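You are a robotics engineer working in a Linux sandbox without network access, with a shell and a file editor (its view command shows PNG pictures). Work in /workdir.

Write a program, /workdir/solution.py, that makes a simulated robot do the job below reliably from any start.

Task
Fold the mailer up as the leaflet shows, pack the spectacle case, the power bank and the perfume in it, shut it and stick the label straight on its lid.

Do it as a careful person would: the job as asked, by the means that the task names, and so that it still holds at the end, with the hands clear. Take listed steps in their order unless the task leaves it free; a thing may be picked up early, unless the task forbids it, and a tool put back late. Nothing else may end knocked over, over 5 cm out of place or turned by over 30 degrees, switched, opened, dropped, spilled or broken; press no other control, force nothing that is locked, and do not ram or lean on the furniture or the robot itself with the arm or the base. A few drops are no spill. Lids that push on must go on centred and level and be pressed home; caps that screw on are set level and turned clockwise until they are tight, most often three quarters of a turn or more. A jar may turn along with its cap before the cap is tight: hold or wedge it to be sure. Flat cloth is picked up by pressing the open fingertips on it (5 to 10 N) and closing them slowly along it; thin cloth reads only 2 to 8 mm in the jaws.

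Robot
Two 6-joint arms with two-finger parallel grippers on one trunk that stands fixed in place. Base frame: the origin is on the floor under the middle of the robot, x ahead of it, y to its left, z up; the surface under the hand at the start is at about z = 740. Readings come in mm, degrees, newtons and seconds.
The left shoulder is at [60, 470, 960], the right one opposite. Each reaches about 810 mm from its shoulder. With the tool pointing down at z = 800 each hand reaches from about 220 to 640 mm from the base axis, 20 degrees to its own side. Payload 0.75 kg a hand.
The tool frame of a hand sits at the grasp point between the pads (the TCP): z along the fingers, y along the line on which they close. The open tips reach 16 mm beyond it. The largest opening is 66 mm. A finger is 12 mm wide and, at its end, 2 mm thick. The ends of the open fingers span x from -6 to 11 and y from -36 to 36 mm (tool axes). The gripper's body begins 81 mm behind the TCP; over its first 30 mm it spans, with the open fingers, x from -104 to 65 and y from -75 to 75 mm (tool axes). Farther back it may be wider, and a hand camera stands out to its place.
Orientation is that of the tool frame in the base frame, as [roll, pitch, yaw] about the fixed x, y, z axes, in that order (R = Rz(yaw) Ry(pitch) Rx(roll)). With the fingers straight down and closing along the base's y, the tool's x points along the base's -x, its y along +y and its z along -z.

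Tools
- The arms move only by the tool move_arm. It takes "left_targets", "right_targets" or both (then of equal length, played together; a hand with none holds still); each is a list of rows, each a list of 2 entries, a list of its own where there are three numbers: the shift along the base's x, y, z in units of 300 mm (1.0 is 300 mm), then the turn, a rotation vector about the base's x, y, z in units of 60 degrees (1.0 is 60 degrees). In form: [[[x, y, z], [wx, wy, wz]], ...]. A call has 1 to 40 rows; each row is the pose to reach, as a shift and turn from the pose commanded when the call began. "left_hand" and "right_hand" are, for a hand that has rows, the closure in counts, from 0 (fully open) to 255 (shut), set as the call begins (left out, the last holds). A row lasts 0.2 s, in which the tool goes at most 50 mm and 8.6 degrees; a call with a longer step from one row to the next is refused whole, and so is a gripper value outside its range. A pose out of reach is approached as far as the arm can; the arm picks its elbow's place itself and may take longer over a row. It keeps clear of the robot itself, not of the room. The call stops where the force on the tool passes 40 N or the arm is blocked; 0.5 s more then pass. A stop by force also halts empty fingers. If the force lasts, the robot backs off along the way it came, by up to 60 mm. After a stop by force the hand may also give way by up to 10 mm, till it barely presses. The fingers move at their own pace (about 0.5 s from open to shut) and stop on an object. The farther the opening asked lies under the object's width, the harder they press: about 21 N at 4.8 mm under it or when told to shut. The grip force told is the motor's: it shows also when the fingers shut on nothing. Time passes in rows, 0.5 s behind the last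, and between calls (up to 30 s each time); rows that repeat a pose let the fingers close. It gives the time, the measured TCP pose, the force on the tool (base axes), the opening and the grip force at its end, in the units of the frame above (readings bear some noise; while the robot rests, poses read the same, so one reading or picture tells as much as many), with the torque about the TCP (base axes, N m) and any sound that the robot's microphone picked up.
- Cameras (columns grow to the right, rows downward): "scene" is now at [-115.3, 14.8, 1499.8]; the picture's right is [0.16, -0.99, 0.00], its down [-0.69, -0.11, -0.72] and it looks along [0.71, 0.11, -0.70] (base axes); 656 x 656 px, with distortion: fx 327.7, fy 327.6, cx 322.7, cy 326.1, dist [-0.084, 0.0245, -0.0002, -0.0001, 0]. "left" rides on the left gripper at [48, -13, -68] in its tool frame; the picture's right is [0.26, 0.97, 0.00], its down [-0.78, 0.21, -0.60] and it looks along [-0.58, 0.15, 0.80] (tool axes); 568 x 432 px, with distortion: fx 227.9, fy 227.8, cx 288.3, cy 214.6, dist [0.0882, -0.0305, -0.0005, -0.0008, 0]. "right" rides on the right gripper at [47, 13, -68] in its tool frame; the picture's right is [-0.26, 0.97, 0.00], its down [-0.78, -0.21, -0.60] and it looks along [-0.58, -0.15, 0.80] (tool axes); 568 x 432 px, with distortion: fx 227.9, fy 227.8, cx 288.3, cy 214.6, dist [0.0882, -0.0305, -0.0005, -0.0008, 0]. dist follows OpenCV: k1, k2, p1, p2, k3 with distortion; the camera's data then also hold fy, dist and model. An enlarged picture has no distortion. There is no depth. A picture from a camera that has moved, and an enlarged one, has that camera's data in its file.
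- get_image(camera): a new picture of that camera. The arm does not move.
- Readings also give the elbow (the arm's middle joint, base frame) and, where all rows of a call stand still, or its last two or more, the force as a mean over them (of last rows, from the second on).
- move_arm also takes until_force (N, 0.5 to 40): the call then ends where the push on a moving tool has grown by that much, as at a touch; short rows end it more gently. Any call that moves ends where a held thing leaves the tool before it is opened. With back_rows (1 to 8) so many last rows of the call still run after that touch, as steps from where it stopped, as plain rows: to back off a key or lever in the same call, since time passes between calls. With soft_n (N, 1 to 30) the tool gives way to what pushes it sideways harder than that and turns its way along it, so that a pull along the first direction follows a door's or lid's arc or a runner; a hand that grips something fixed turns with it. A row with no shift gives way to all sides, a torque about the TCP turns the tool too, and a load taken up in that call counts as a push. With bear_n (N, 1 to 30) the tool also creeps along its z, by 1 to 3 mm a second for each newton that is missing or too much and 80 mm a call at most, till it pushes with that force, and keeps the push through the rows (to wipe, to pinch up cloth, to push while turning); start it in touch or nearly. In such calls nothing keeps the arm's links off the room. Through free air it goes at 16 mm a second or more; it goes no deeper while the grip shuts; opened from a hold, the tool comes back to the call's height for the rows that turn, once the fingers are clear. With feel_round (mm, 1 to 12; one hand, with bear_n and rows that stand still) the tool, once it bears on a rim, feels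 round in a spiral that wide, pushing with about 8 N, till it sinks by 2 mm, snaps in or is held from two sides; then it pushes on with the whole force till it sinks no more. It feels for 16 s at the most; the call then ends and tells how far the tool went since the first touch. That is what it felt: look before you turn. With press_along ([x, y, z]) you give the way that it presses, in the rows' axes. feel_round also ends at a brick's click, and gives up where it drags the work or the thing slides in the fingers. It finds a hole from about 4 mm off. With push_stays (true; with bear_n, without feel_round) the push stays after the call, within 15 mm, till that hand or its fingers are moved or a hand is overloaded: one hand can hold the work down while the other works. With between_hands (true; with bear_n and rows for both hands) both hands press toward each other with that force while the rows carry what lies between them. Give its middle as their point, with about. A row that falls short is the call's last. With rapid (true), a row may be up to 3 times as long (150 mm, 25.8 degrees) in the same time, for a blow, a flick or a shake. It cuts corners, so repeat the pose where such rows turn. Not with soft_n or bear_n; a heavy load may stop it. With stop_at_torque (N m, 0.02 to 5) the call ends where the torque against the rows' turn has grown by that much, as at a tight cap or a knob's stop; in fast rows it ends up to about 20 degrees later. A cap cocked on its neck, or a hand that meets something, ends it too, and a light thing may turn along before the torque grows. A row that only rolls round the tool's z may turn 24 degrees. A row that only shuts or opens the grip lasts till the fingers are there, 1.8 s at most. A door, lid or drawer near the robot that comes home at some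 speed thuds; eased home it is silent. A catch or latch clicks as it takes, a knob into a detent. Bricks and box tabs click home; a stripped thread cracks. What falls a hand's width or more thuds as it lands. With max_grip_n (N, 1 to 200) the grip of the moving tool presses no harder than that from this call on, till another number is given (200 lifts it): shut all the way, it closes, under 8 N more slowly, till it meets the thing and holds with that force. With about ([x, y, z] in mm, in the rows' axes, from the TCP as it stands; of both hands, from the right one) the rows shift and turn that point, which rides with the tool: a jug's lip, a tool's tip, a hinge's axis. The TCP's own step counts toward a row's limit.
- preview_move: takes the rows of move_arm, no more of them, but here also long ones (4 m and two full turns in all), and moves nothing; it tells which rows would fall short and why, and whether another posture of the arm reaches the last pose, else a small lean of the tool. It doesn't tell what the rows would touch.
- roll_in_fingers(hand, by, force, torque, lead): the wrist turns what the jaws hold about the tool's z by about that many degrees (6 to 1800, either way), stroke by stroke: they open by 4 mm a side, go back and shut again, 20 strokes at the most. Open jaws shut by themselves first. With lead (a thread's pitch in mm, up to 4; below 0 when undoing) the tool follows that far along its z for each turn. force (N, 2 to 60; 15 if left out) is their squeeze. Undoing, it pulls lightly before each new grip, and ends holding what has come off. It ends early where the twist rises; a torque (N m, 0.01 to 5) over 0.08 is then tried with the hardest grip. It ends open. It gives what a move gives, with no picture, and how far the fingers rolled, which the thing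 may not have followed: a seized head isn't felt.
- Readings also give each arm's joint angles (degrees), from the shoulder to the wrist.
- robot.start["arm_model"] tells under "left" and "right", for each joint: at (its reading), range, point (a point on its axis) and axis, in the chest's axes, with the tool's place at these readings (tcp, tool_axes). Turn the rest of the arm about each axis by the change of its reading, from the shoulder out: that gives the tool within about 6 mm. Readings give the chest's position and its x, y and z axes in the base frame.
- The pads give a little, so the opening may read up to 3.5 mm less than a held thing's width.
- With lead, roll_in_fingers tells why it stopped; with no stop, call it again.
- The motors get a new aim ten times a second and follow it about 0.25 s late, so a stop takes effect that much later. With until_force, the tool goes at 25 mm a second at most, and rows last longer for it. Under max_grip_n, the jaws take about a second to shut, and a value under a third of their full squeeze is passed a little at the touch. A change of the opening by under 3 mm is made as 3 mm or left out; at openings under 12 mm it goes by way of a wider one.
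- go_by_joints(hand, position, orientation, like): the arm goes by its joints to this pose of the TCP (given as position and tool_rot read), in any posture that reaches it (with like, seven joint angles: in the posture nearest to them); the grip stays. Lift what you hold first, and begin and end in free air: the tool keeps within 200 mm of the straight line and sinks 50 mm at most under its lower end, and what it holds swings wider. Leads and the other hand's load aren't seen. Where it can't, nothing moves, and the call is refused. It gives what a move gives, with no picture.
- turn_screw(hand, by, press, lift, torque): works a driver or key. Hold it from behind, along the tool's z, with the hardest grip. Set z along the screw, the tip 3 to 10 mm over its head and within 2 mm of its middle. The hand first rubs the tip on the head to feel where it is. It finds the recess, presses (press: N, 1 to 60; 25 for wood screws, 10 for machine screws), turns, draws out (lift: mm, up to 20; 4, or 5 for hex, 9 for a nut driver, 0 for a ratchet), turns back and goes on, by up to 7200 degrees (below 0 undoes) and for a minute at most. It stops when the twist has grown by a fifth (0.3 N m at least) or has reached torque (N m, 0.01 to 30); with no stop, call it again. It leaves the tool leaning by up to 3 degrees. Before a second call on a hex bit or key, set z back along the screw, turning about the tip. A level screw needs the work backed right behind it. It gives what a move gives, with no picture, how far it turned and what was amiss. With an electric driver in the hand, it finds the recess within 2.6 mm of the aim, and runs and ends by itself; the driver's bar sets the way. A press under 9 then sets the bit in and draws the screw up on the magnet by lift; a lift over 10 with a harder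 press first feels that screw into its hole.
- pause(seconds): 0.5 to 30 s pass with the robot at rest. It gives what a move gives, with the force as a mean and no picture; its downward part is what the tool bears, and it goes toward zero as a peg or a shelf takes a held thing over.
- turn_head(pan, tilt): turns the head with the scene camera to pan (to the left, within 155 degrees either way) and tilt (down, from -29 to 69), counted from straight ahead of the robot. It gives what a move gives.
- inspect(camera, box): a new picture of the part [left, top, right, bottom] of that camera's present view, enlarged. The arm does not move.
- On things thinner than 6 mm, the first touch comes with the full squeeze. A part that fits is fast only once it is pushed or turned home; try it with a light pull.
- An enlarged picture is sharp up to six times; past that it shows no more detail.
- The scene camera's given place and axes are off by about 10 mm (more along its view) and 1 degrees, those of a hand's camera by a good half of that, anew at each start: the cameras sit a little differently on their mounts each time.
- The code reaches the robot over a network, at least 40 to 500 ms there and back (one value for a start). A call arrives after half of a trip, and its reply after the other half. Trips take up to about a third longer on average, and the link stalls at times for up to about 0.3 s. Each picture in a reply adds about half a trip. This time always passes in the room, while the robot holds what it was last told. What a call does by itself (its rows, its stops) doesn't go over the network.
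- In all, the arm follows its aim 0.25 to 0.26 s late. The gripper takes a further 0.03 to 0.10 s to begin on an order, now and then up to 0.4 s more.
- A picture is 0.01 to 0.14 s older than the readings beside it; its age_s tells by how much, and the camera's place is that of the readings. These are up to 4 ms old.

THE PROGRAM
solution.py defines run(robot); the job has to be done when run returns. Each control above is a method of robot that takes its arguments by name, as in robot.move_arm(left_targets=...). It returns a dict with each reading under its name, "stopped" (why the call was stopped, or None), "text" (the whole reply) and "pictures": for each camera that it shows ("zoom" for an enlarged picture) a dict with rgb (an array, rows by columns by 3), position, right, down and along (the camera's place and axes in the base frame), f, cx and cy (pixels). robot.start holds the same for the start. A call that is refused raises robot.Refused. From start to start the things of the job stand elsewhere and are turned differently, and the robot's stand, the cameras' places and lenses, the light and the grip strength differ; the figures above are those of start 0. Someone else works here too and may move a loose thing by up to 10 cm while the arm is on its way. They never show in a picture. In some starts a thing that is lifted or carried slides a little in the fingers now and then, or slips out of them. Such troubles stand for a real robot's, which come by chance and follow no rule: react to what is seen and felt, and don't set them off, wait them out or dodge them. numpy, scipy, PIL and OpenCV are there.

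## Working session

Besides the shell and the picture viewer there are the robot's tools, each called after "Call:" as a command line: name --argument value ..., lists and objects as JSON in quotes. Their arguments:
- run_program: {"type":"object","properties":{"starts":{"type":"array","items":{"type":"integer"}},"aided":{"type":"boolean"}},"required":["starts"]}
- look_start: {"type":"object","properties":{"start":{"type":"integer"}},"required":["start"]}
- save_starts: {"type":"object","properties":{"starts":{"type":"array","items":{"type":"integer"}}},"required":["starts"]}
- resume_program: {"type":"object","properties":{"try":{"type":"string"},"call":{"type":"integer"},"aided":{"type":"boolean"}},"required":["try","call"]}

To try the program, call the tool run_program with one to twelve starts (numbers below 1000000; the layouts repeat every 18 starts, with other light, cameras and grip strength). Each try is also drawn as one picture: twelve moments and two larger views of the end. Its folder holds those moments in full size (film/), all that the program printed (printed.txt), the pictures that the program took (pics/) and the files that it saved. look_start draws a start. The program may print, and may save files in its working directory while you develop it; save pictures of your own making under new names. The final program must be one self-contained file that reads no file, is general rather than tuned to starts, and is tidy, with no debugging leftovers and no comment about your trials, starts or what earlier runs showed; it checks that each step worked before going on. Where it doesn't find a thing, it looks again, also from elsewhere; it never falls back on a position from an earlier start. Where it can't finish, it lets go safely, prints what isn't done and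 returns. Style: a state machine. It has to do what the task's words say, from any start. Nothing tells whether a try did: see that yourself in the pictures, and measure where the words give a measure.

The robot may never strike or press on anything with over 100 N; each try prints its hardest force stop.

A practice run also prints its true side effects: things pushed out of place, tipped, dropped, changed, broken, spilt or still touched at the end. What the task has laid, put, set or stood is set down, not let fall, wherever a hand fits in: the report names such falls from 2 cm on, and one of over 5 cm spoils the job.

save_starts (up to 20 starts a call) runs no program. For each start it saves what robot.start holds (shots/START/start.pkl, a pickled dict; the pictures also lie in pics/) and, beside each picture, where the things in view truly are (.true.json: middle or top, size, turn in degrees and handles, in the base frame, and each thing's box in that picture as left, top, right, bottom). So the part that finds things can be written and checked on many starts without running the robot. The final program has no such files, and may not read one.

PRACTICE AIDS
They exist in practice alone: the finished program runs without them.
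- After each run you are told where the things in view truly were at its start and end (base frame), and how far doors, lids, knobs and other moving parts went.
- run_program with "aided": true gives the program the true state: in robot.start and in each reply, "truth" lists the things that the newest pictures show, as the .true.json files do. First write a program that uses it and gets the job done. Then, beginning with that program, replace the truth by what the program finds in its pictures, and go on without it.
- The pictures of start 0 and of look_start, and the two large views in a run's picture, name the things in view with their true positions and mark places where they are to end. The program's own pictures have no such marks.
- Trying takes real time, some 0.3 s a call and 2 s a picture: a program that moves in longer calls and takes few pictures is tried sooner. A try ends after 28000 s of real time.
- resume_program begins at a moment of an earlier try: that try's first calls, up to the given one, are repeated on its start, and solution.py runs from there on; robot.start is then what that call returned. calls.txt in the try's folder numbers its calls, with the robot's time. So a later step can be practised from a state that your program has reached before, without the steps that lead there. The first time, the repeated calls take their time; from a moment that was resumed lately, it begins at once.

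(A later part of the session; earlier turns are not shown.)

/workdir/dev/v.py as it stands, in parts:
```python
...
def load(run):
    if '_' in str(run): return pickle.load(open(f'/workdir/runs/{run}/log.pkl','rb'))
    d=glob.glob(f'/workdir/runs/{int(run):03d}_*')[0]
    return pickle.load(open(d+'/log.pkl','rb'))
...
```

```bash
cd /workdir/dev && cat pack.py && cat dbg.py dev_st.py cfg.py main.py mk.sh s.sh d4.py d5.py e36.py
```

```text
# ---------------------------------------------------------------- packing

# Each of the goods: its colour, its size and the radius of its edges; the middle of its underside in the mailer and its axes there; and the ways to
# hold it (which way round the hand is, and its pitch along the thing), which all keep the hand off the lid.
Good = namedtuple("Good", "name colour size rounding slot axes holds")
GOODS = (Good("power bank", "black", vec(85, 50, 20), 3, vec(3, 28, CARD), np.eye(3), ((-1, 21), (-1, 15))),
         Good("perfume", "green", vec(75, 34, 26), 0.5, vec(2, -36, CARD), np.eye(3), ((-1, 21), (-1, 15))),
         Good("spectacle case", "red", vec(135, 48, 26), 7, vec(-6, 0, CARD + 26), Ry(-8) @ Rx(-3) @ Rz(-90), ((1, 8), (-1, 8))))

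DEPTH = 14      # how far the fingertips reach below the top of a thing
# The hand as boxes in the tool's axes: lower and upper fingers, rail, motor, camera and wrist.
HAND_PARTS = np.array([((-18, -48, -50), (18, 48, -17)), ((-31, -61, -70), (31, 61, -50)), ((-35, -78, -105), (35, 78, -70)),
                       ((-104, -25, -135), (-35, 25, -85)), ((35, -25, -85), (65, 25, -60)), ((-38, -38, -215), (38, 38, -105))], float)
HAND_CORNERS = np.array([corner for part in HAND_PARTS for corner in product(*part.T)])


def hold_axes(side, pitch):
    return Ry(-pitch) @ axes(-UP, vec(0, side, 0))


def off_points(pose, points):
    """By how much a hand at this pose clears some points."""
    local = (points - pose[0]) @ pose[1]
    return np.maximum(HAND_PARTS[:, None, 0] - local, local - HAND_PARTS[:, None, 1]).max(2).min()


def off_platform(pose):
    """By how much a hand at this pose clears the robot's platform."""
    return (pose[0] + HAND_CORNERS @ pose[1].T - [PLATFORM[0], 0, PLATFORM[1]])[:, ::2].max(1).min()


class Packer(Folder):
    """Puts the goods into the mailer with the left hand."""

    def __init__(self, robot):
        super().__init__(robot)
        self.taken = {}     # for a hand that carries a thing, the pose at which it took it

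    def seek_good(self, good):
        """The place of one of the goods on the table."""
        def on_table(x, y):
            return 150 < x < 750 and -100 < y < 750 and (np.abs(self.box.local(vec(x, y, TABLE))[:2]) > (75, 105)).any()

        for view in self.views("left", vec(390, 410, TABLE), 300):
            score, place = find_block(view, good, on_table)
            say('   seek', good.name, view.hand, round(score, 2), place and place.origin, place and place.angle)
            if score > 0.6:
                return fit_block(view, place, good, (8, 5, 3))
        raise Trouble(f"the {good.name} is not in sight")

    def off_mailer(self, poses):
        """By how much a hand clears the mailer at these poses."""
        points = Shape(self.box, self.angles).points()
        return min(off_points(pose, points) for pose in poses)

    def slot_pose(self, good, side, pitch):
        """The pose of the hand that holds a thing in its slot."""
        return pose_at(self.box.at(good.slot + good.axes[:, 2] * (good.size[2] - DEPTH)), self.box.R @ good.axes @ hold_axes(side, pitch))

    def plan_grasp(self, good, place):
        """The poses at which the hand takes a thing and sets it down."""
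        arm, best = self.arms["left"], (0.0, None)
        for half_turn, (side, pitch), lean in product((0, 180), good.holds, (0, 9, -9, 18, -18)):
            take = pose_at(place.at(0, 0, good.size[2] - DEPTH), Rz(place.angle + half_turn) @ Rx(lean) @ hold_axes(side, pitch))
            put = self.slot_pose(good, side, pitch)
            room = min(arm.room(p + UP * up, R) for p, R in (take, put) for up in (0, 90))
            if room > 4 and off_platform(take) > 3 and OPEN / 2 * abs(take[1][2, 1]) < good.size[2] - DEPTH:
                free = self.off_mailer([(take[0] + UP * up, take[1]) for up in (0, 45, 90, 130)])
                score = (100 + min(room, 20) + pitch - 2 * abs(lean) + 3 * min(free - 20, 0)
                         - np.linalg.norm(rotvec(take[1] @ arm.aim[1].T)) / 30)
                best = max(best, (score, (take, put)), key=lambda pair: pair[0])
        require(best[1], f"no grasp reaches the {good.name}")
        return best[1]

    def sight_good(self, good, last):
        """The place of a thing at or near its last one, by the hand's camera or else by the scene camera."""
        for camera in (("left",), ("scene", last.origin, 220)):
            view = self.rig.look(*camera)
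            score, rough = find_block(view, good, lambda x, y: np.linalg.norm(vec(x, y, TABLE) - last.origin) < 140)
            say('   sight', camera[0], round(score, 2))
            if score > 0.65:
                return fit_block(view, rough, good, (12, 8, 5, 4))
        raise Trouble(f"the {good.name} is not where it was")

    def draw_out(self, good, place):
        """Slides a thing away from the platform with the fingertips pressed on it."""
        rig, (p, R) = self.rig, pose_at(place.at(0, 0, good.size[2]), Ry(10) @ DOWN)
        rig.go("left", *self.way_round((p + UP * 130, R)), (p + UP * 10, R), grip=SHUT)
        rig.go("left", (p, R), step=4, push=-6 * UP)
        self.mark('drawing', self.left)
        rig.shift("left", vec(290 - place.origin[0], 0, 0), step=8, push=(3, 0, -6))
        rig.shift("left", UP * 6, step=6)
        rig.shift("left", UP * 124)

    def close_in(self, good):
        """Comes down over a thing, following it by the hand's camera. Gives its place."""
        rig, place, distance = self.rig, self.seek_good(good), 130
        if place.origin[0] < PLATFORM[0] + 64:
            self.draw_out(good, place)
            place = self.seek_good(good)
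        for _ in range(6):
            p, R = self.plan_grasp(good, place)[0]
            rig.go("left", *self.way_round((p + UP * distance, R)), grip=OPEN)
            before, place = place, self.sight_good(good, place)
            say('   fit', distance, place.origin - before.origin, wrap(place.angle - before.angle, 180))
            if distance == 40 and place.near(before, 8, 6, 180):
                return place
            distance = 40 if place.near(before, 25, 15, 180) else 130
        raise Trouble(f"the {good.name} does not lie still")

    def way_round(self, pose):
        """Poses on the left hand's way to a pose that keep it off the mailer's lid."""
        rig, arm = self.rig, self.arms["left"]
        start, low, ways = arm.aim, min(arm.aim[0][2], pose[0][2]), []
        for vias in ([], [(vec(310, 310, low + 20), pose[1])], [(start[0] + vec(0, 70, 20), start[1]), (vec(310, 380, low + 20), pose[1])]):
            way = [start]
            with suppress(Trouble):
                for stop in (*vias, pose):
                    way += [raised(step, low) for step in rig.by_joints("left", stop, way[-1])]
                ways.append((min(self.off_mailer(way), 20), way[1:]))
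        require(ways, "the left hand does not reach")
        return max(ways, key=lambda pair: pair[0])[1]

    def take_good(self, good):
        """Takes a thing off the table. Gives the pose at which to set it down."""
        rig, arm = self.rig, self.arms["left"]
        (p, R), put = self.plan_grasp(good, self.close_in(good))
        rig.go("left", *self.way_round((p + UP * 40, R)), (p + UP * 24, R))
        rig.settle("left")
        for height in (10, 5, 0):
            rig.go("left", (p + UP * height, R), step=5)
            say('   down', rig.miss("left"), arm.force)
            require(rig.miss("left")[2] > -2.5 or arm.force[2] < 12, f"a finger came down on the {good.name}")
        rig.grip("left", SHUT, rest=6, max_grip_n=9)
        self.mark('gripped', self.left)
        require(np.abs(arm.gap - good.size[1:]).min() < 5, f"the {good.name} is not between the fingers")
        self.taken["left"] = p, R
        rig.go("left", (p + UP * 90, R), step=15, carrying=True)
        require(np.abs(arm.gap - good.size[1:]).min() < 5, f"the {good.name} has slipped out of the fingers")
        return put

    def set_down(self, hand, pose):
        """Lowers what a hand carries from just above its place, and lets go of it."""
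        rig, (p, R) = self.rig, pose
        rig.go(hand, (p + UP * 8, R), step=12, carrying=True)
        rig.settle(hand)
        rig.go(hand, (p - UP * 2, R), step=4, push=-2 * UP)
        self.mark('set', self.left)
        rig.go(hand, pose, grip=self.arms[hand].gap + 9, rest=2, max_grip_n=200)
        self.taken.pop(hand, None)

    def way_in(self, good, put):
        """The poses by which the hand comes from beside the mailer to above a slot."""
        rim = put[0] + UP * (70 - good.slot[2]) + self.box.way(-0.5 * good.slot[2], 0, 0)
        return [(rim + self.box.way(by), put[1]) for by in ((-50, 170, 18), (-22, 12, 18), (0, 0, 5))]

    def put_good(self, good, put):
        beside, *way = self.way_in(good, put)
        self.rig.go("left", *self.way_round(beside), *way, step=25, carrying=True)
        self.rig.settle("left")
        self.mark('over', self.left)
        self.set_down("left", put)
        self.rig.go("left", *self.way_in(good, put)[::-1], step=25)

    def put_back(self, hand):
        """Sets what a hand still carries down where it took it."""
        pose = self.taken[hand]
        self.rig.go(hand, *self.rig.over(hand, pose, TABLE + 150), step=25)
        self.set_down(hand, pose)
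        self.rig.shift(hand, UP * 100)

    def check_packed(self, good):
        """Checks by sight that a thing is in the mailer. Gives how far to the left of its slot it lies."""
        self.park("left")
        corners = good.slot + (CORNERS * (good.size + [16, 16, 0])) @ good.axes.T
        self.covers[good.name] = corners
        view = self.see("lid").view
        opening = filled(view, self.box.at(CORNERS * [115, 179, 0] + UP * RIM))
        share = (coloured(view, good.colour) & opening).sum() / (filled(view, self.box.at(corners)) & opening).sum()
        say('   packed', round(share, 2))
        require(share > 0.15, f"the {good.name} is not in the mailer")
        seen = view.on_level(np.argwhere(coloured(view, good.colour) & opening)[:, ::-1], TABLE + good.slot[2] + good.size[2] - 5)
        return np.percentile(self.box.local(seen)[:, 1], (1, 99)).mean() - good.slot[1]

    def shift_packed(self, good, put, by):
        """Takes hold of a thing that lies this far to the left of its slot, and moves it there."""
        rig, (p, R) = self.rig, put
        aside = p + self.box.way(0, by, 0)
        beside, *way = self.way_in(good, (aside, R))
        rig.go("left", *self.way_round(beside), *way, grip=good.size[1] + 14)
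        rig.settle("left")
        rig.go("left", (aside + UP * 8, R), (aside, R), step=8)
        rig.grip("left", SHUT, rest=6, max_grip_n=9)
        rig.go("left", (aside + UP * 4, R), (p + UP * 4, R), step=4)
        self.set_down("left", put)
        rig.go("left", *self.way_in(good, put)[::-1], step=25)


# ---- development only
import pickle, base64, zlib, time
np.set_printoptions(precision=1,suppress=True,linewidth=200)
_out=open('out.txt','w'); LOG=[]; TRUTH={}; CALLS=[0]; NOW=[0]; JOB=[None]; RESUME=None
def say(*a): print(*[round(float(x),1) if isinstance(x,(float,np.floating)) else x for x in a],file=_out,flush=True)
def note(r):
    NOW[0]=r.get('t',NOW[0])
    for x in (r.get('truth') or []): TRUTH[x['name']]=dict(x,t=NOW[0])
class Spy:
    def __init__(s,robot): s._r=robot; s.start=robot.start; s.Refused=robot.Refused
    def __getattr__(s,name):
        f=getattr(s._r,name)
        def g(**k):
            CALLS[0]+=1
            r=f(**k); note(r)
            if r.get('stopped') and 'as much as was asked' not in r['stopped']: say('   STOP',CALLS[0],r['stopped'][:160])
            if name=='move_arm':
                for line in r['text'].split('\n'):
                    if any(w in line for w in ('sound','click','short','thud','left the tool','itself')): say('   TEXT',CALLS[0],line[:200])
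            return r
        return g
_look=Rig.look
def _logged(rig,camera,at=None,half=None,name=None):
    v=_look(rig,camera,at,half); j=JOB[0]
    LOG.append(dict(name=name or getattr(j,'state',''),cam=camera,call=CALLS[0],pic=dict(rgb=v.rgb,f=v.focal[0],fy=v.focal[1],cx=v.centre[0],cy=v.centre[1],dist=v.dist,position=v.pose[0],right=v.pose[1][:,0],down=v.pose[1][:,1],along=v.pose[1][:,2]),
       told=v.told,mount=getattr(v,'mount',None),truth=dict(TRUTH),now=NOW[0],q={h:a.q for h,a in rig.arms.items()},pose={h:a.pose() for h,a in rig.arms.items()},gap={h:a.gap for h,a in rig.arms.items()},errors={h:a.errors.copy() for h,a in rig.arms.items()},
       box=None if j is None or j.box is None else (*j.box.origin[:2],j.box.angle)))
    return v
Rig.look=_logged
def snap(name,X=0,Y=0,Z=40,half=190):
    j=JOB[0]; return j.rig.look('scene',j.box.at(X,Y,Z),half,name=str(name))
def save(): pickle.dump(LOG,open('log.pkl','wb'))
def angles(only=None):
    ab=lambda n:''.join(w[0] for w in n.split()[1:])+('' if n!='mailer lid' else 'id')
    return ' '.join(f"{ab(n)}={t['now']:.0f}{'' if t['t']==NOW[0] else '?'}" for n,t in sorted(TRUTH.items()) if 'now' in t and (ab(n) in only.split() if only else abs(t['now'])>0.6))
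def true_mailer():
    m=TRUTH['mailer']; return vec(m['centre'][0],m['centre'][1],m['yaw']+90)
def plain(x):
    if isinstance(x,View): return ('View',dict(x.__dict__,rgb=np.zeros(x.rgb.shape,np.uint8),light=None,brown=None,smooth=None))
    if type(x).__module__==Place.__module__ and hasattr(x,'__dict__'): return (type(x).__name__,{k:plain(v) for k,v in x.__dict__.items() if k not in('robot','reply')})
    if isinstance(x,dict): return {k:plain(v) for k,v in x.items()}
    if isinstance(x,list): return [plain(v) for v in x]
    return x
def unplain(x):
    if isinstance(x,tuple) and len(x)==2 and isinstance(x[0],str) and isinstance(x[1],dict):
        o=object.__new__(globals()[x[0]]); o.__dict__.update({k:unplain(v) for k,v in x[1].items()}); return o
    if isinstance(x,dict): return {k:unplain(v) for k,v in x.items()}
    if isinstance(x,list): return [unplain(v) for v in x]
    return x
def checkpoint(name):
    j=JOB[0]; j.rig.take(j.robot.pause(seconds=0.5))
    d=plain({k:v for k,v in j.__dict__.items() if k not in('robot','arms','left','right','hands')})
    open(f'ck_{name}.txt','w').write(f"{CALLS[0]} "+base64.b64encode(zlib.compress(pickle.dumps((d,TRUTH)))).decode()); say('## checkpoint',name,CALLS[0],NOW[0])
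def restore(j):
    if not RESUME: return False
    def far(r): return abs(max(x['t'] for x in pickle.loads(zlib.decompress(base64.b64decode(r.split()[1])))[1].values())-NOW[0])
    n,b=min(RESUME,key=far).split(); CALLS[0]=int(n); d,T=pickle.loads(zlib.decompress(base64.b64decode(b))); TRUTH.update(T); d=unplain(d)
    rig=d.pop('rig')
    for h in HANDS: j.arms[h].__dict__.update(rig.arms[h].__dict__)
    j.rig.__dict__.update({k:v for k,v in rig.__dict__.items() if k!='arms'}); j.__dict__.update(d)
    return True
def guarded(f):
    def run(robot):
        note(robot.start); t=time.time()
        try: f(Spy(robot))
        except Trouble as e: say('TROUBLE',e)
        except Exception:
            import traceback; say(traceback.format_exc()); print('EXC',traceback.format_exc()[-300:])
        save(); say('real',round(time.time()-t),'robot',NOW[0],'calls',CALLS[0])
    return run
def st(tag,h,off=TIP,names=None,at=(20,0,50,230)):
    j=JOB[0]; snap(tag,*at); say(tag,h.name[0],h.where(off),'F',h.mirror*(j.box.R.T@h.arm.force),'g',h.arm.gap,angles(names),true_mailer(),'t',TRUTH['mailer']['tilt'])
def cam(tag,h,off=TIP,box=(150,60,450,290),names=None):
    j=JOB[0]; r=j.robot.inspect(camera=h.name,box=list(box)); LOG.append(dict(name=str(tag),pic=r['pictures']['zoom']))
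def true_place():
    T=TRUTH; m=T['mailer']; c=np.array(m['centre'][:2]); a=m['yaw']+90; d=[]
    for n,(X,Y) in {'mailer left outer wall':(0,98),'mailer right outer wall':(0,-98),'mailer front wall':(-59,0),'mailer back wall':(59,0)}.items():
        if n in T and T[n]['t']==m['t']: p=np.array(T[n]['pivot'][:2])-c; d.append(wrap(np.degrees(np.arctan2(p[1],p[0])-np.arctan2(Y,X))-a))
    return vec(*c,a+np.clip(np.mean(d),-.5,.5) if d else a)
def truth_box(j):
    snap('truth',20,0,40,260); t=true_place()
    if not hasattr(j,'bias'): j.bias=vec(*j.box.origin[:2],j.box.angle)-t
    j.box=Place(*(t+j.bias)); say('box',t+j.bias,angles())
def now(name,default=0): return TRUTH['mailer '+name]['now']
SKIP=set()
def _mark(j,tag,h,off=TIP,**k):
    if tag not in SKIP or k: st(tag,h,off)
    for n,t in TRUTH.items():
        ab=''.join(w[0] for w in n.split()[1:])+('' if n!='mailer lid' else 'id')
        if ab in k and t['t']==NOW[0] and abs(t['now']-k[ab])>28: raise Trouble(f'{n} is {t["now"]}')
Folder.mark=_mark
STOP_AT=None; TRIES=2
SKIP={'led','lid','pressed','lean9','lean12','lean0','lean-9','behind','held','turned','above','under','r97','r80','r112','r84','gripped','down','roll','drawn','pinched'}
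TN={'front':'front wall','back':'back wall','lid':'lid','tuck':'tuck flap'}
for _s in HANDS: TN.update({f'{_s} front ear':f'{_s} front ear',f'{_s} back ear':f'{_s} back ear',f'{_s} outer':f'{_s} outer wall',f'{_s} top':f'{_s} wall top',f'{_s} inner':f'{_s} inner wall',f'{_s} wing':f'{_s} lid wing'})
def tru(n): t=TRUTH.get('mailer '+TN[n]); return '-' if not t else f"{t['now']:.0f}{'' if t['t']==NOW[0] else '?'}"
def _seen(j,sh,names,mis):
    LOG[-1].update(name='see '+j.state[-12:],shape=(vec(*sh.place.origin[:2],sh.place.angle),dict(sh.angles)),names=names)
    p=vec(*sh.place.origin[:2],sh.place.angle)
    say('   see',len(LOG)-1,p,p-true_place() if 'mailer' in TRUTH else '',f'{mis:.3f}',' '.join(f"{n}={sh.angles[n]:.0f}/{tru(n)}" for n in names),'tilt',TRUTH['mailer']['tilt'] if 'mailer' in TRUTH else '')
def _enter(j,state):
    j.state=state; n=j.entered=getattr(j,'entered',-1)+1
    if state==STOP_AT: raise SystemExit
    if j.box is not None and not j.__dict__.pop('fresh',0): checkpoint(str(n))
    say('##',n,state,NOW[0],angles()); save()
def _mark2(j,tag,h,off=TIP,**k):
    if 'mailer' not in TRUTH or j.box is None: return
    if 'label' in j.state:
        a=h.arm; j.rig.look('scene',a.point()*[1,1,0]+vec(0,40*(a.point()[1]>-150),820),100,name=tag); t=TRUTH['label']; say('  ',tag,'tip',a.point(),'F',a.force,'g',a.gap,'lab',vec(*t['centre']),t['yaw'],t['tilt'])
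    elif tag in SKIP: say('  ',tag,h.name[0],h.where(off),'F',h.mirror*(j.box.R.T@h.arm.force),'g',h.arm.gap)
    else: snap(tag,20,0,50,230); say('  ',tag,len(LOG)-1,h.name[0],h.where(off),'F',h.mirror*(j.box.R.T@h.arm.force),'g',h.arm.gap,angles(),true_mailer(),'t',TRUTH['mailer']['tilt'])
Job.seen=_seen; Job.enter=_enter; Job.mark=_mark2
@guarded
def run(robot):
    j=JOB[0]=Job(robot); state='find the mailer'
    if restore(j): state=globals().get('FROM') or j.state; j.fresh=1; j.entered-=1
    try: j.run(state)
    except SystemExit: pass
    say('END',j.state,angles())
#!/bin/bash
# mk.sh files... ; CK="RUN_startN:ck RUN_startN:ck ..." embeds checkpoints
cd /workdir/dev; cat "$@" > ../solution.py
if [ -n "$CK" ]; then echo "RESUME=[" >> ../solution.py
for c in $CK; do f=/workdir/runs/${c%:*}/ck_${c#*:}.txt; echo "'$(cat $f)'," >> ../solution.py; echo "resume ${c%:*} call $(cut -d' ' -f1 $f)"; done; echo "]" >> ../solution.py; fi
python3 -m py_compile ../solution.py
#!/bin/bash
# s.sh RUN : troubles per start
for d in /workdir/runs/$1_*; do echo "# $(basename $d) $(tail -1 $d/out.txt)"; grep -n "TROUBLE\|Traceback\|Error\|STOP" $d/out.txt | grep -v "left the tool" | cut -c1-${2:-150}; done
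# dry run of the state machine: d4.py [v] [python to exec]
import sys
exec(open('lib.py').read()); exec(open('dry.py').read())
VERBOSE='v' in sys.argv[1:]
TYP={'lid':5,'back':44,'front':13,'left outer':47,'right outer':47,'left top':35,'right top':35,'tuck':44}
DY=0
for a in sys.argv[1:]:
    if '=' in a: exec(a)
def sync(j):
    for n,a in j.angles.items():
        w=n.split(' ',1)
        if w[0] in HANDS: STATE[w[0]][w[1]]=a
        else: state(**{n:a})
def see(j,*names):
    if j.state=='lift the lid' and getattr(j,'pried',0): j.angles['lid']=TYP['lid']
    if j.state=='raise the back wall': j.angles['back']=TYP['back']
    if j.state=='lift the front wall' and 'front' in names: j.angles['front']=TYP['front']
    if j.state=='fold the right back ear': j.angles['back']=TYP['back']-10
    sync(j)
def enter(j,s):
    j.state=s; sync(j); print('##',s); j.rig.clicks=0
    if s=='peel the label': raise SystemExit
def mark(j,tag,h,off=None,**k):
    if tag=='trouble': raise SystemExit
    if tag=='lid': j.pried=1
    if tag=='lean-9': j.rig.clicks+=2
    if tag=='drawn': sync(j)
    if tag=='r112' and h.name=='right': state('right',outer=90,top=90,inner=90)
    if tag.startswith('steer'): a,b=eval(tag[5:]); state(lid=a,tuck=b)
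    if VERBOSE: print('--',tag)
Job.see=see; Job.check_shut=lambda j:(j.left.travel(((0, 240, 135), leaning(-90, 50)), grip=OPEN),j.clear(j.left)); Job.enter=enter; Job.mark=mark; Job.do_pack=lambda j,g:None; DryRobot.Refused=KeyError
j=dry_job(Job,320,60,-20); j.stands={k:Place(*u).changed((0,DY,0)) for k,(u,z) in STANDS.items()}
try: j.run('lift the lid')
except SystemExit: print('rows',j.robot.rows,'calls',j.robot.calls)
if 'foot' in sys.argv: [print(k,v) for k,v in FOOT.items() if v[0]>150]
# reach sweep: each state with the box displaced from its stand and with real calibration errors
exec(open('lib.py').read()); exec(open('dry.py').read())
def say(*a): pass
WORST={}
def mv(rig,paths,**k):
    _move(rig,paths,**k); rows=rig.last_rows
    for h in HANDS: rig.arms[h].q=rig.arms[h].aim_q; rig.arms[h].gap=rig.arms[h].opening; rig.arms[h].force=np.zeros(3)
    for h in paths:
        Q=np.array([r[h].q for r in rows]); f=sys._getframe(1)
        while f.f_code.co_name in('go','shift','grip','both','travel','rise','settle'): f=f.f_back
        for n,v in (('range',min((Q-JOINT_RANGE[:,0]).min(),(JOINT_RANGE[:,1]-Q).min())),('q5',np.abs(Q[:,4]).min()),('elbow',Q[:,2].min()-11)):
            if v<WORST.get(n,(1e9,))[0]: WORST[n]=(round(v),h[0],f.f_code.co_name,f.f_lineno)
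Rig.move=mv
ERR=[]
for d in sorted(glob.glob('../runs/092_start*')):
    import os
    if os.path.exists('errs.pkl'): ERR=pickle.load(open('errs.pkl','rb')); break
    ERR.append(pickle.load(open(d+'/log.pkl','rb'))[-1]['errors'])
pickle.dump(ERR,open('errs.pkl','wb'))
Job.see=lambda j,*n:None; Job.expect=lambda j,*a:None
def mark(j,tag,h,off=None,**k):
    if tag=='lean-9': j.rig.clicks+=2
Job.mark=mark; Job.check_shut=lambda j:(j.left.travel(((0, 240, 135), leaning(-90, 50)), grip=OPEN),j.clear(j.left)); DryRobot.Refused=KeyError
def attempt(place,f,err,**angles):
    j=dry_job(Job,*place); WORST.clear()
    for h,a in j.arms.items(): a.errors=err[h].copy(); a.aim=a.pose(a.aim_q)
    j.stands={k:Place(*place) for k in STANDS}; j.angles.update(angles)
    try: j.clear(); f(j)
    except Trouble as e:
        import traceback
        fr=[x for x in traceback.extract_tb(e.__traceback__) if x.name not in('go','shift','grip','both','travel','rise','settle','move','mv','rows_for','dry_rows','row_after','by_joints','require','<dictcomp>')][-1]
        return f'{str(e)[4]}:{fr.name}:{fr.lineno}'
def sweep(name,base,f,xs=(-25,0,25),ys=(-25,0,25),ts=(-6,6),errs=(0,3,6),**angles):
    bad=Counter(); n=0; w={}
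    for dx in xs:
        for dy in ys:
            for dt in ts:
                for e in errs:
                    r=attempt(vec(*base)+(dx,dy,dt),f,ERR[e],**angles); n+=1
                    if r: bad[(r,dx,dy)]+=1
                    elif dx==dy==0:
                        for k,v in WORST.items(): w[k]=min(w.get(k,v),v)
    print(name,base,n,'bad',sum(bad.values()),dict(bad),w,flush=True)
if len(sys.argv)>1: exec(sys.argv[1])
K=dict(xs=(-20,20),ys=(-55,-25,0,40,75),ts=(-6,6),errs=(3,))
U={k:v[0] for k,v in STANDS.items()}
if PART==0:
    sweep('liftlid',U['back wall'],Job.lift_lid,**K)
    sweep('backwall',U['back wall'],Job.do_back_wall,**K)
    sweep('liftfront',U['front wall'],Job.lift_front_wall,back=44,**K)
    sweep('frontwall',U['front wall'],Job.do_front_wall,back=44,front=13,**K)
    for s in HANDS:
        sweep('fear'+s,U['front wall'],lambda j:j.do_front_ear(s),back=44,**{s+' front ear':88},**K)
        sweep('bear'+s,U['front wall'],lambda j:j.do_back_ear(s),back=40,**K)
else:
    sweep('lflap',U['left side'],Job.do_left_flap,back=34,**K)
    sweep('lroll',U['left side'],Job.do_left_roll,back=34,**K)
    sweep('rflap',U['right flap'],Job.do_right_flap,**K)
    sweep('rroll',U['right roll'],Job.do_right_roll,**K)
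    K['ys']=(-25,0,25,50)
    P=U['packing']
    sweep('shut',P,Job.do_shut,lid=-7,tuck=44,**K)
    sweep('tuck',P,Job.do_tuck,lid=-7,**K)
    for s in HANDS: sweep('wing'+s,P,lambda j:j.do_wing(s),lid=-7,**K)
```

```bash
cd /workdir/dev && for n in 40 41 42 45 46 49 52; do echo "# $n"; grep -A14 "## 2[0-9] peel" ../runs/092_start$n/out.txt | grep -v checkpoint | cut -c1-170 | grep "plan\|round\|bent\|pinched\|peeled"; grep "hang" ../runs/092_start$n/out.txt; done; grep -n "^## " ../runs/092_start49/out.txt | grep -v checkpoint | cut -c1-50
```

```text
# 40
   plan -1 15 [-0.3  0.9  0. ] [0. 0. 1.] [ -9.6  36.9 134.2  99.9  75.1 -69.9]
   round tip [ 396.5 -311.1  823.7] F [-0.3  0.8 -0.3] g 22.7 lab [ 434. -290.  815.] -127.0 0
   bent tip [ 397.9 -310.2  838.2] F [ 2.6 -0.3 -4.5] g 22.8 lab [ 435. -289.  822.] -127.0 0
   pinched tip [ 394.3 -312.2  826.4] F [-3.3  0.3  2.3] g 0.0 lab [ 437. -290.  820.] -128.0 1
   peeled tip [ 401.1 -303.3  939.9] F [-0.3  0.6 -3.3] g 0.0 lab [ 440. -286.  914.] -126.0 28
   hang [ 1.6  4.9 -2.6  6.9  0.1  0.1] 0.8
   hang [-0.   0.   0.   6.4  0.1 -0. ] 0.8
# 41
   plan -1 15 [0.3 0.9 0. ] [-0. -0. -1.] [-17.3  43.1 109.6  48.9  94.7 107.1]
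   round tip [ 356.2 -390.1  820.6] F [ 3.3 -0.8 -2.5] g 23.3 lab [ 349. -356.  815.] -51.0 0
   bent tip [ 353.1 -388.7  834. ] F [ 2.4 -0.4 -3. ] g 23.3 lab [ 349. -352.  825.] -51.0 0
   pinched tip [ 353.4 -393.3  822.2] F [-3.7  0.2  2.4] g 0.0 lab [ 354. -353.  821.] -50.0 1
   peeled tip [ 348.  -381.4  934.5] F [ 0.   0.8 -3.3] g 0.0 lab [ 352. -346.  918.] -49.0 25
   hang [ 7.2 -7.2  0.2  6.4 -0.6 -0.2] 0.8
# 42
   plan -1 15 [0.6 0.8 0. ] [-0. -0. -1.] [ -7.9  54.1  85.   84.1  79.3 120.5]
   round tip [ 566.2 -319.3  819.2] F [2.3 0.4 0.2] g 23.1 lab [ 566. -286.  815.] -59.0 0
   bent tip [ 564.5 -318.8  831.6] F [ 4.1 -2.  -3.2] g 23.1 lab [ 566. -283.  825.] -59.0 0
   pinched tip [ 564.9 -320.8  822.8] F [-4.8  1.1  4.3] g 0.0 lab [ 566. -285.  819.] -59.0 0
   peeled tip [ 558.6 -310.6  933.2] F [ 1.8  0.  -1.7] g 0.0 lab [ 563. -280.  914.] -58.0 24
   hang [ 2.3  2.7 -1.5  6.7 -0.5  0.2] 0.8
   hang [ 0.6  0.2  0.1  6.3 -1.   0.3] 0.8
# 45
   plan -1 15 [0. 1. 0.] [-0. -0. -1.] [-16.7  33.9 145.6 106.7  74.2  91.7]
   round tip [ 384.2 -359.4  817.7] F [-0.9  0.   1.8] g 23.1 lab [ 423. -342.  815.] -122.0 0
   bent tip [ 385.3 -357.2  833.8] F [ 0.8 -0.6 -3.7] g 23.1 lab [ 423. -341.  822.] -122.0 0
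   pinched tip [ 381.5 -357.7  820.8] F [-3.8  0.6  3.9] g 0.0 lab [ 423. -340.  819.] -122.0 0
   peeled tip [ 389.  -350.6  935.1] F [-0.2  0.2 -2.9] g 0.0 lab [ 429. -338.  917.] -122.0 26
   hang [ 2.7 -1.6 -2.1  6.1 -0.4  0.3] 0.8
   hang [ 0.8  0.2  0.   6.1 -0.6  0. ] 0.8
# 46
   plan -1 15 [0. 1. 0.] [-0. -0. -1.] [-20.9  37.8 123.5  50.1  90.4 106.2]
   round tip [ 314.8 -393.6  816.1] F [ 1.5 -0.3  0.5] g 22.8 lab [ 314. -356.  815.] -76.0 0
   bent tip [ 314.3 -391.   831. ] F [ 2.3 -2.2 -4.4] g 22.8 lab [ 314. -353.  827.] -76.0 0
   pinched tip [ 314.9 -393.   818.8] F [-3.2  0.8  5.5] g 0.0 lab [ 315. -354.  819.] -76.0 0
   peeled tip [ 310.5 -383.3  932.3] F [ 0.4 -0.3 -3.1] g 0.0 lab [ 312. -349.  915.] -75.0 26
   hang [-1.1 -2.1 -0.9  5.3 -0.6  0.4] 0.8
# 49
   plan -1 15 [0.3 0.9 0. ] [-0. -0. -1.] [-21.9  46.  101.7  76.6  83.7 116.1]
   round tip [ 483.5 -410.8  816. ] F [-0.2  0.6 -0.5] g 23.2 lab [ 500. -374.  815.] -80.0 0
   bent tip [ 483.9 -409.5  830.4] F [ 2.8 -2.9 -3.7] g 23.2 lab [ 500. -372.  827.] -80.0 0
   pinched tip [ 485.3 -412.   819.8] F [-2.5  1.1  2.4] g 0.0 lab [ 500. -372.  826.] -80.0 0
   peeled tip [ 481.3 -402.3  933.2] F [ 0.3 -0.4 -2. ] g 0.0 lab [ 500. -374.  815.] -80.0 0
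   hang [ 13.5  -8.3 -25.9  31.6  -9.7  -3.2] 0.5
   hang [ 0.1 15.9  0.  33.2  0.   0. ] 0.2
   hang [ 0.1 15.9  0.  33.1  0.   0. ] 0.2
# 52
   plan -1 15 [0. 1. 0.] [-0. -0. -1.] [ -9.2  37.2 125.5  98.9  71.5 108.9]
   round tip [ 455.4 -325.1  820.1] F [-2.9  0.7  2.2] g 22.7 lab [ 488. -305.  815.] -113.0 0
   bent tip [ 455.6 -321.8  834.4] F [ 2.  -0.5 -4.1] g 22.7 lab [ 489. -304.  822.] -113.0 0
   pinched tip [ 455.1 -325.7  821.8] F [-3.5  0.4  2. ] g 0.0 lab [ 491. -306.  820.] -113.0 0
   peeled tip [ 459.3 -315.8  936.2] F [ 0.3  0.  -2.2] g 0.0 lab [ 494. -299.  916.] -111.0 28
   hang [ 2.7 -2.5 -1.3  6.3 -0.4 -0.1] 0.8
1:## 0 find the mailer 0.0 
3:## 1 calibrate 9.1 
8:## 2 find the other things 98.4 
20:## 3 lift the lid 108.5 
38:## 4 raise the back wall 275.3 llw=1 lid=6
44:## 5 lift the front wall 314.8 bw=45? llw=12 li
56:## 6 raise the front wall 410.3 bw=41 fw=20 lbe
65:## 7 fold the right front ear 444.8 bw=41? fw=9
70:## 8 fold the right back ear 475.4 bw=41 fw=90 
75:## 9 fold the left front ear 501.4 bw=34 fw=90 
80:## 10 fold the left back ear 541.6 bw=34 fw=90 
85:## 11 raise the left flap 567.3 bw=35? fw=90 lb
94:## 12 roll the left wall 622.6 bw=34 fw=89? lbe
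123:## 13 raise the right flap 702.6 bw=86 fw=87 l
130:## 14 roll the right wall 739.0 bw=86 fw=88 lb
150:## 15 place the mailer 790.3 bw=86? fw=89 lbe=
153:## 16 pack the power bank 807.8 bw=86? fw=89? 
169:## 17 pack the perfume 870.1 bw=89? fw=89? lbe
185:## 18 pack the spectacle case 930.2 bw=89? fw=
201:## 19 fold the left wing 983.0 bw=89? fw=89? l
211:## 20 fold the right wing 1032.8 bw=89? fw=89?
221:## 21 fold the tuck 1085.9 bw=89? fw=89? lbe=9
225:## 22 shut the lid 1120.2 bw=89 fw=90 lbe=90? 
259:## 23 peel the label 1193.4 bw=91? fw=89? lbe=
272:## 24 lay the label 1232.3 bw=91? fw=89? lbe=9
278:## 25 lay the label 1254.6 bw=91 fw=89 lbe=90?
```

```bash
cd /workdir/dev && cat ov.py v.py | head -60; python3 - <<'E'
import pickle
L=pickle.load(open('../runs/092_start49/log.pkl','rb'))
print([(i,x['name']) for i,x in enumerate(L)][-22:])
E
```

```text
# ov.py run_start:idx ... -> overlays
__name__='x'; exec(open('t30.py').read())
ims=[];names=[];C={}
for a in sys.argv[3:]:
    r,i=a.split(':'); r=r.replace('_','_start'); L=C[r]=C.get(r) or load(r); l=L[int(i)]; v=View(l['pic'])
    ims.append(overlay(v,Shape(Place(*l['shape'][0]),l['shape'][1])) if 'shape' in l else v.rgb); names.append(a+' '+l['name'])
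sheet(ims,int(sys.argv[1]),int(sys.argv[2]),'/workdir/pics/v.png',names)
import sys,pickle,glob,numpy as np,cv2
from PIL import Image
sys.path.insert(0,'/workdir/dev')
def load(run):
    if '_' in str(run): return pickle.load(open(f'/workdir/runs/{run}/log.pkl','rb'))
    d=glob.glob(f'/workdir/runs/{int(run):03d}_*')[0]
    return pickle.load(open(d+'/log.pkl','rb'))
def sheet(ims,cols,w,out,names=None):
    T=[]
    for i,im in enumerate(ims):
        im=cv2.resize(np.ascontiguousarray(im),(w,int(im.shape[0]*w/im.shape[1])),interpolation=cv2.INTER_AREA)
        if names: cv2.putText(im,str(names[i]),(3,14),cv2.FONT_HERSHEY_SIMPLEX,0.5,(255,255,0),1,cv2.LINE_AA)
        T.append(im)
    rows=[]
    for i in range(0,len(T),cols):
        r=T[i:i+cols]; h=max(t.shape[0] for t in r)
        r=[np.pad(t,((0,h-t.shape[0]),(0,0),(0,0))) for t in r]+[np.zeros((h,w,3),np.uint8)]*(cols-len(r))
        rows.append(np.hstack(r))
    Image.fromarray(np.vstack(rows)).save(out)
if __name__=='__main__':
    L=load(sys.argv[1]); cols=int(sys.argv[2]); w=int(sys.argv[3])
    idx=eval(sys.argv[4]) if len(sys.argv)>4 else range(len(L))
    sheet([L[i]['pic']['rgb'] for i in idx],cols,w,'/workdir/pics/v.png',[f"{i} {L[i]['name']}" for i in idx])
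    print(len(L))
[(98, 'steer(64, 110)'), (99, 'steer(68, 107)'), (100, 'steer(71, 104)'), (101, 'steer(73, 101)'), (102, 'shut the lid'), (103, 'see shut the lid'), (104, 'peel the label'), (105, 'peel the label'), (106, 'round'), (107, 'bent'), (108, 'pinched'), (109, 'peel'), (110, 'peel'), (111, 'peel'), (112, 'peel'), (113, 'peeled'), (114, 'lay the label'), (115, 'lay the label'), (116, 'trouble'), (117, 'lay the label'), (118, 'trouble'), (119, 'set')]
```

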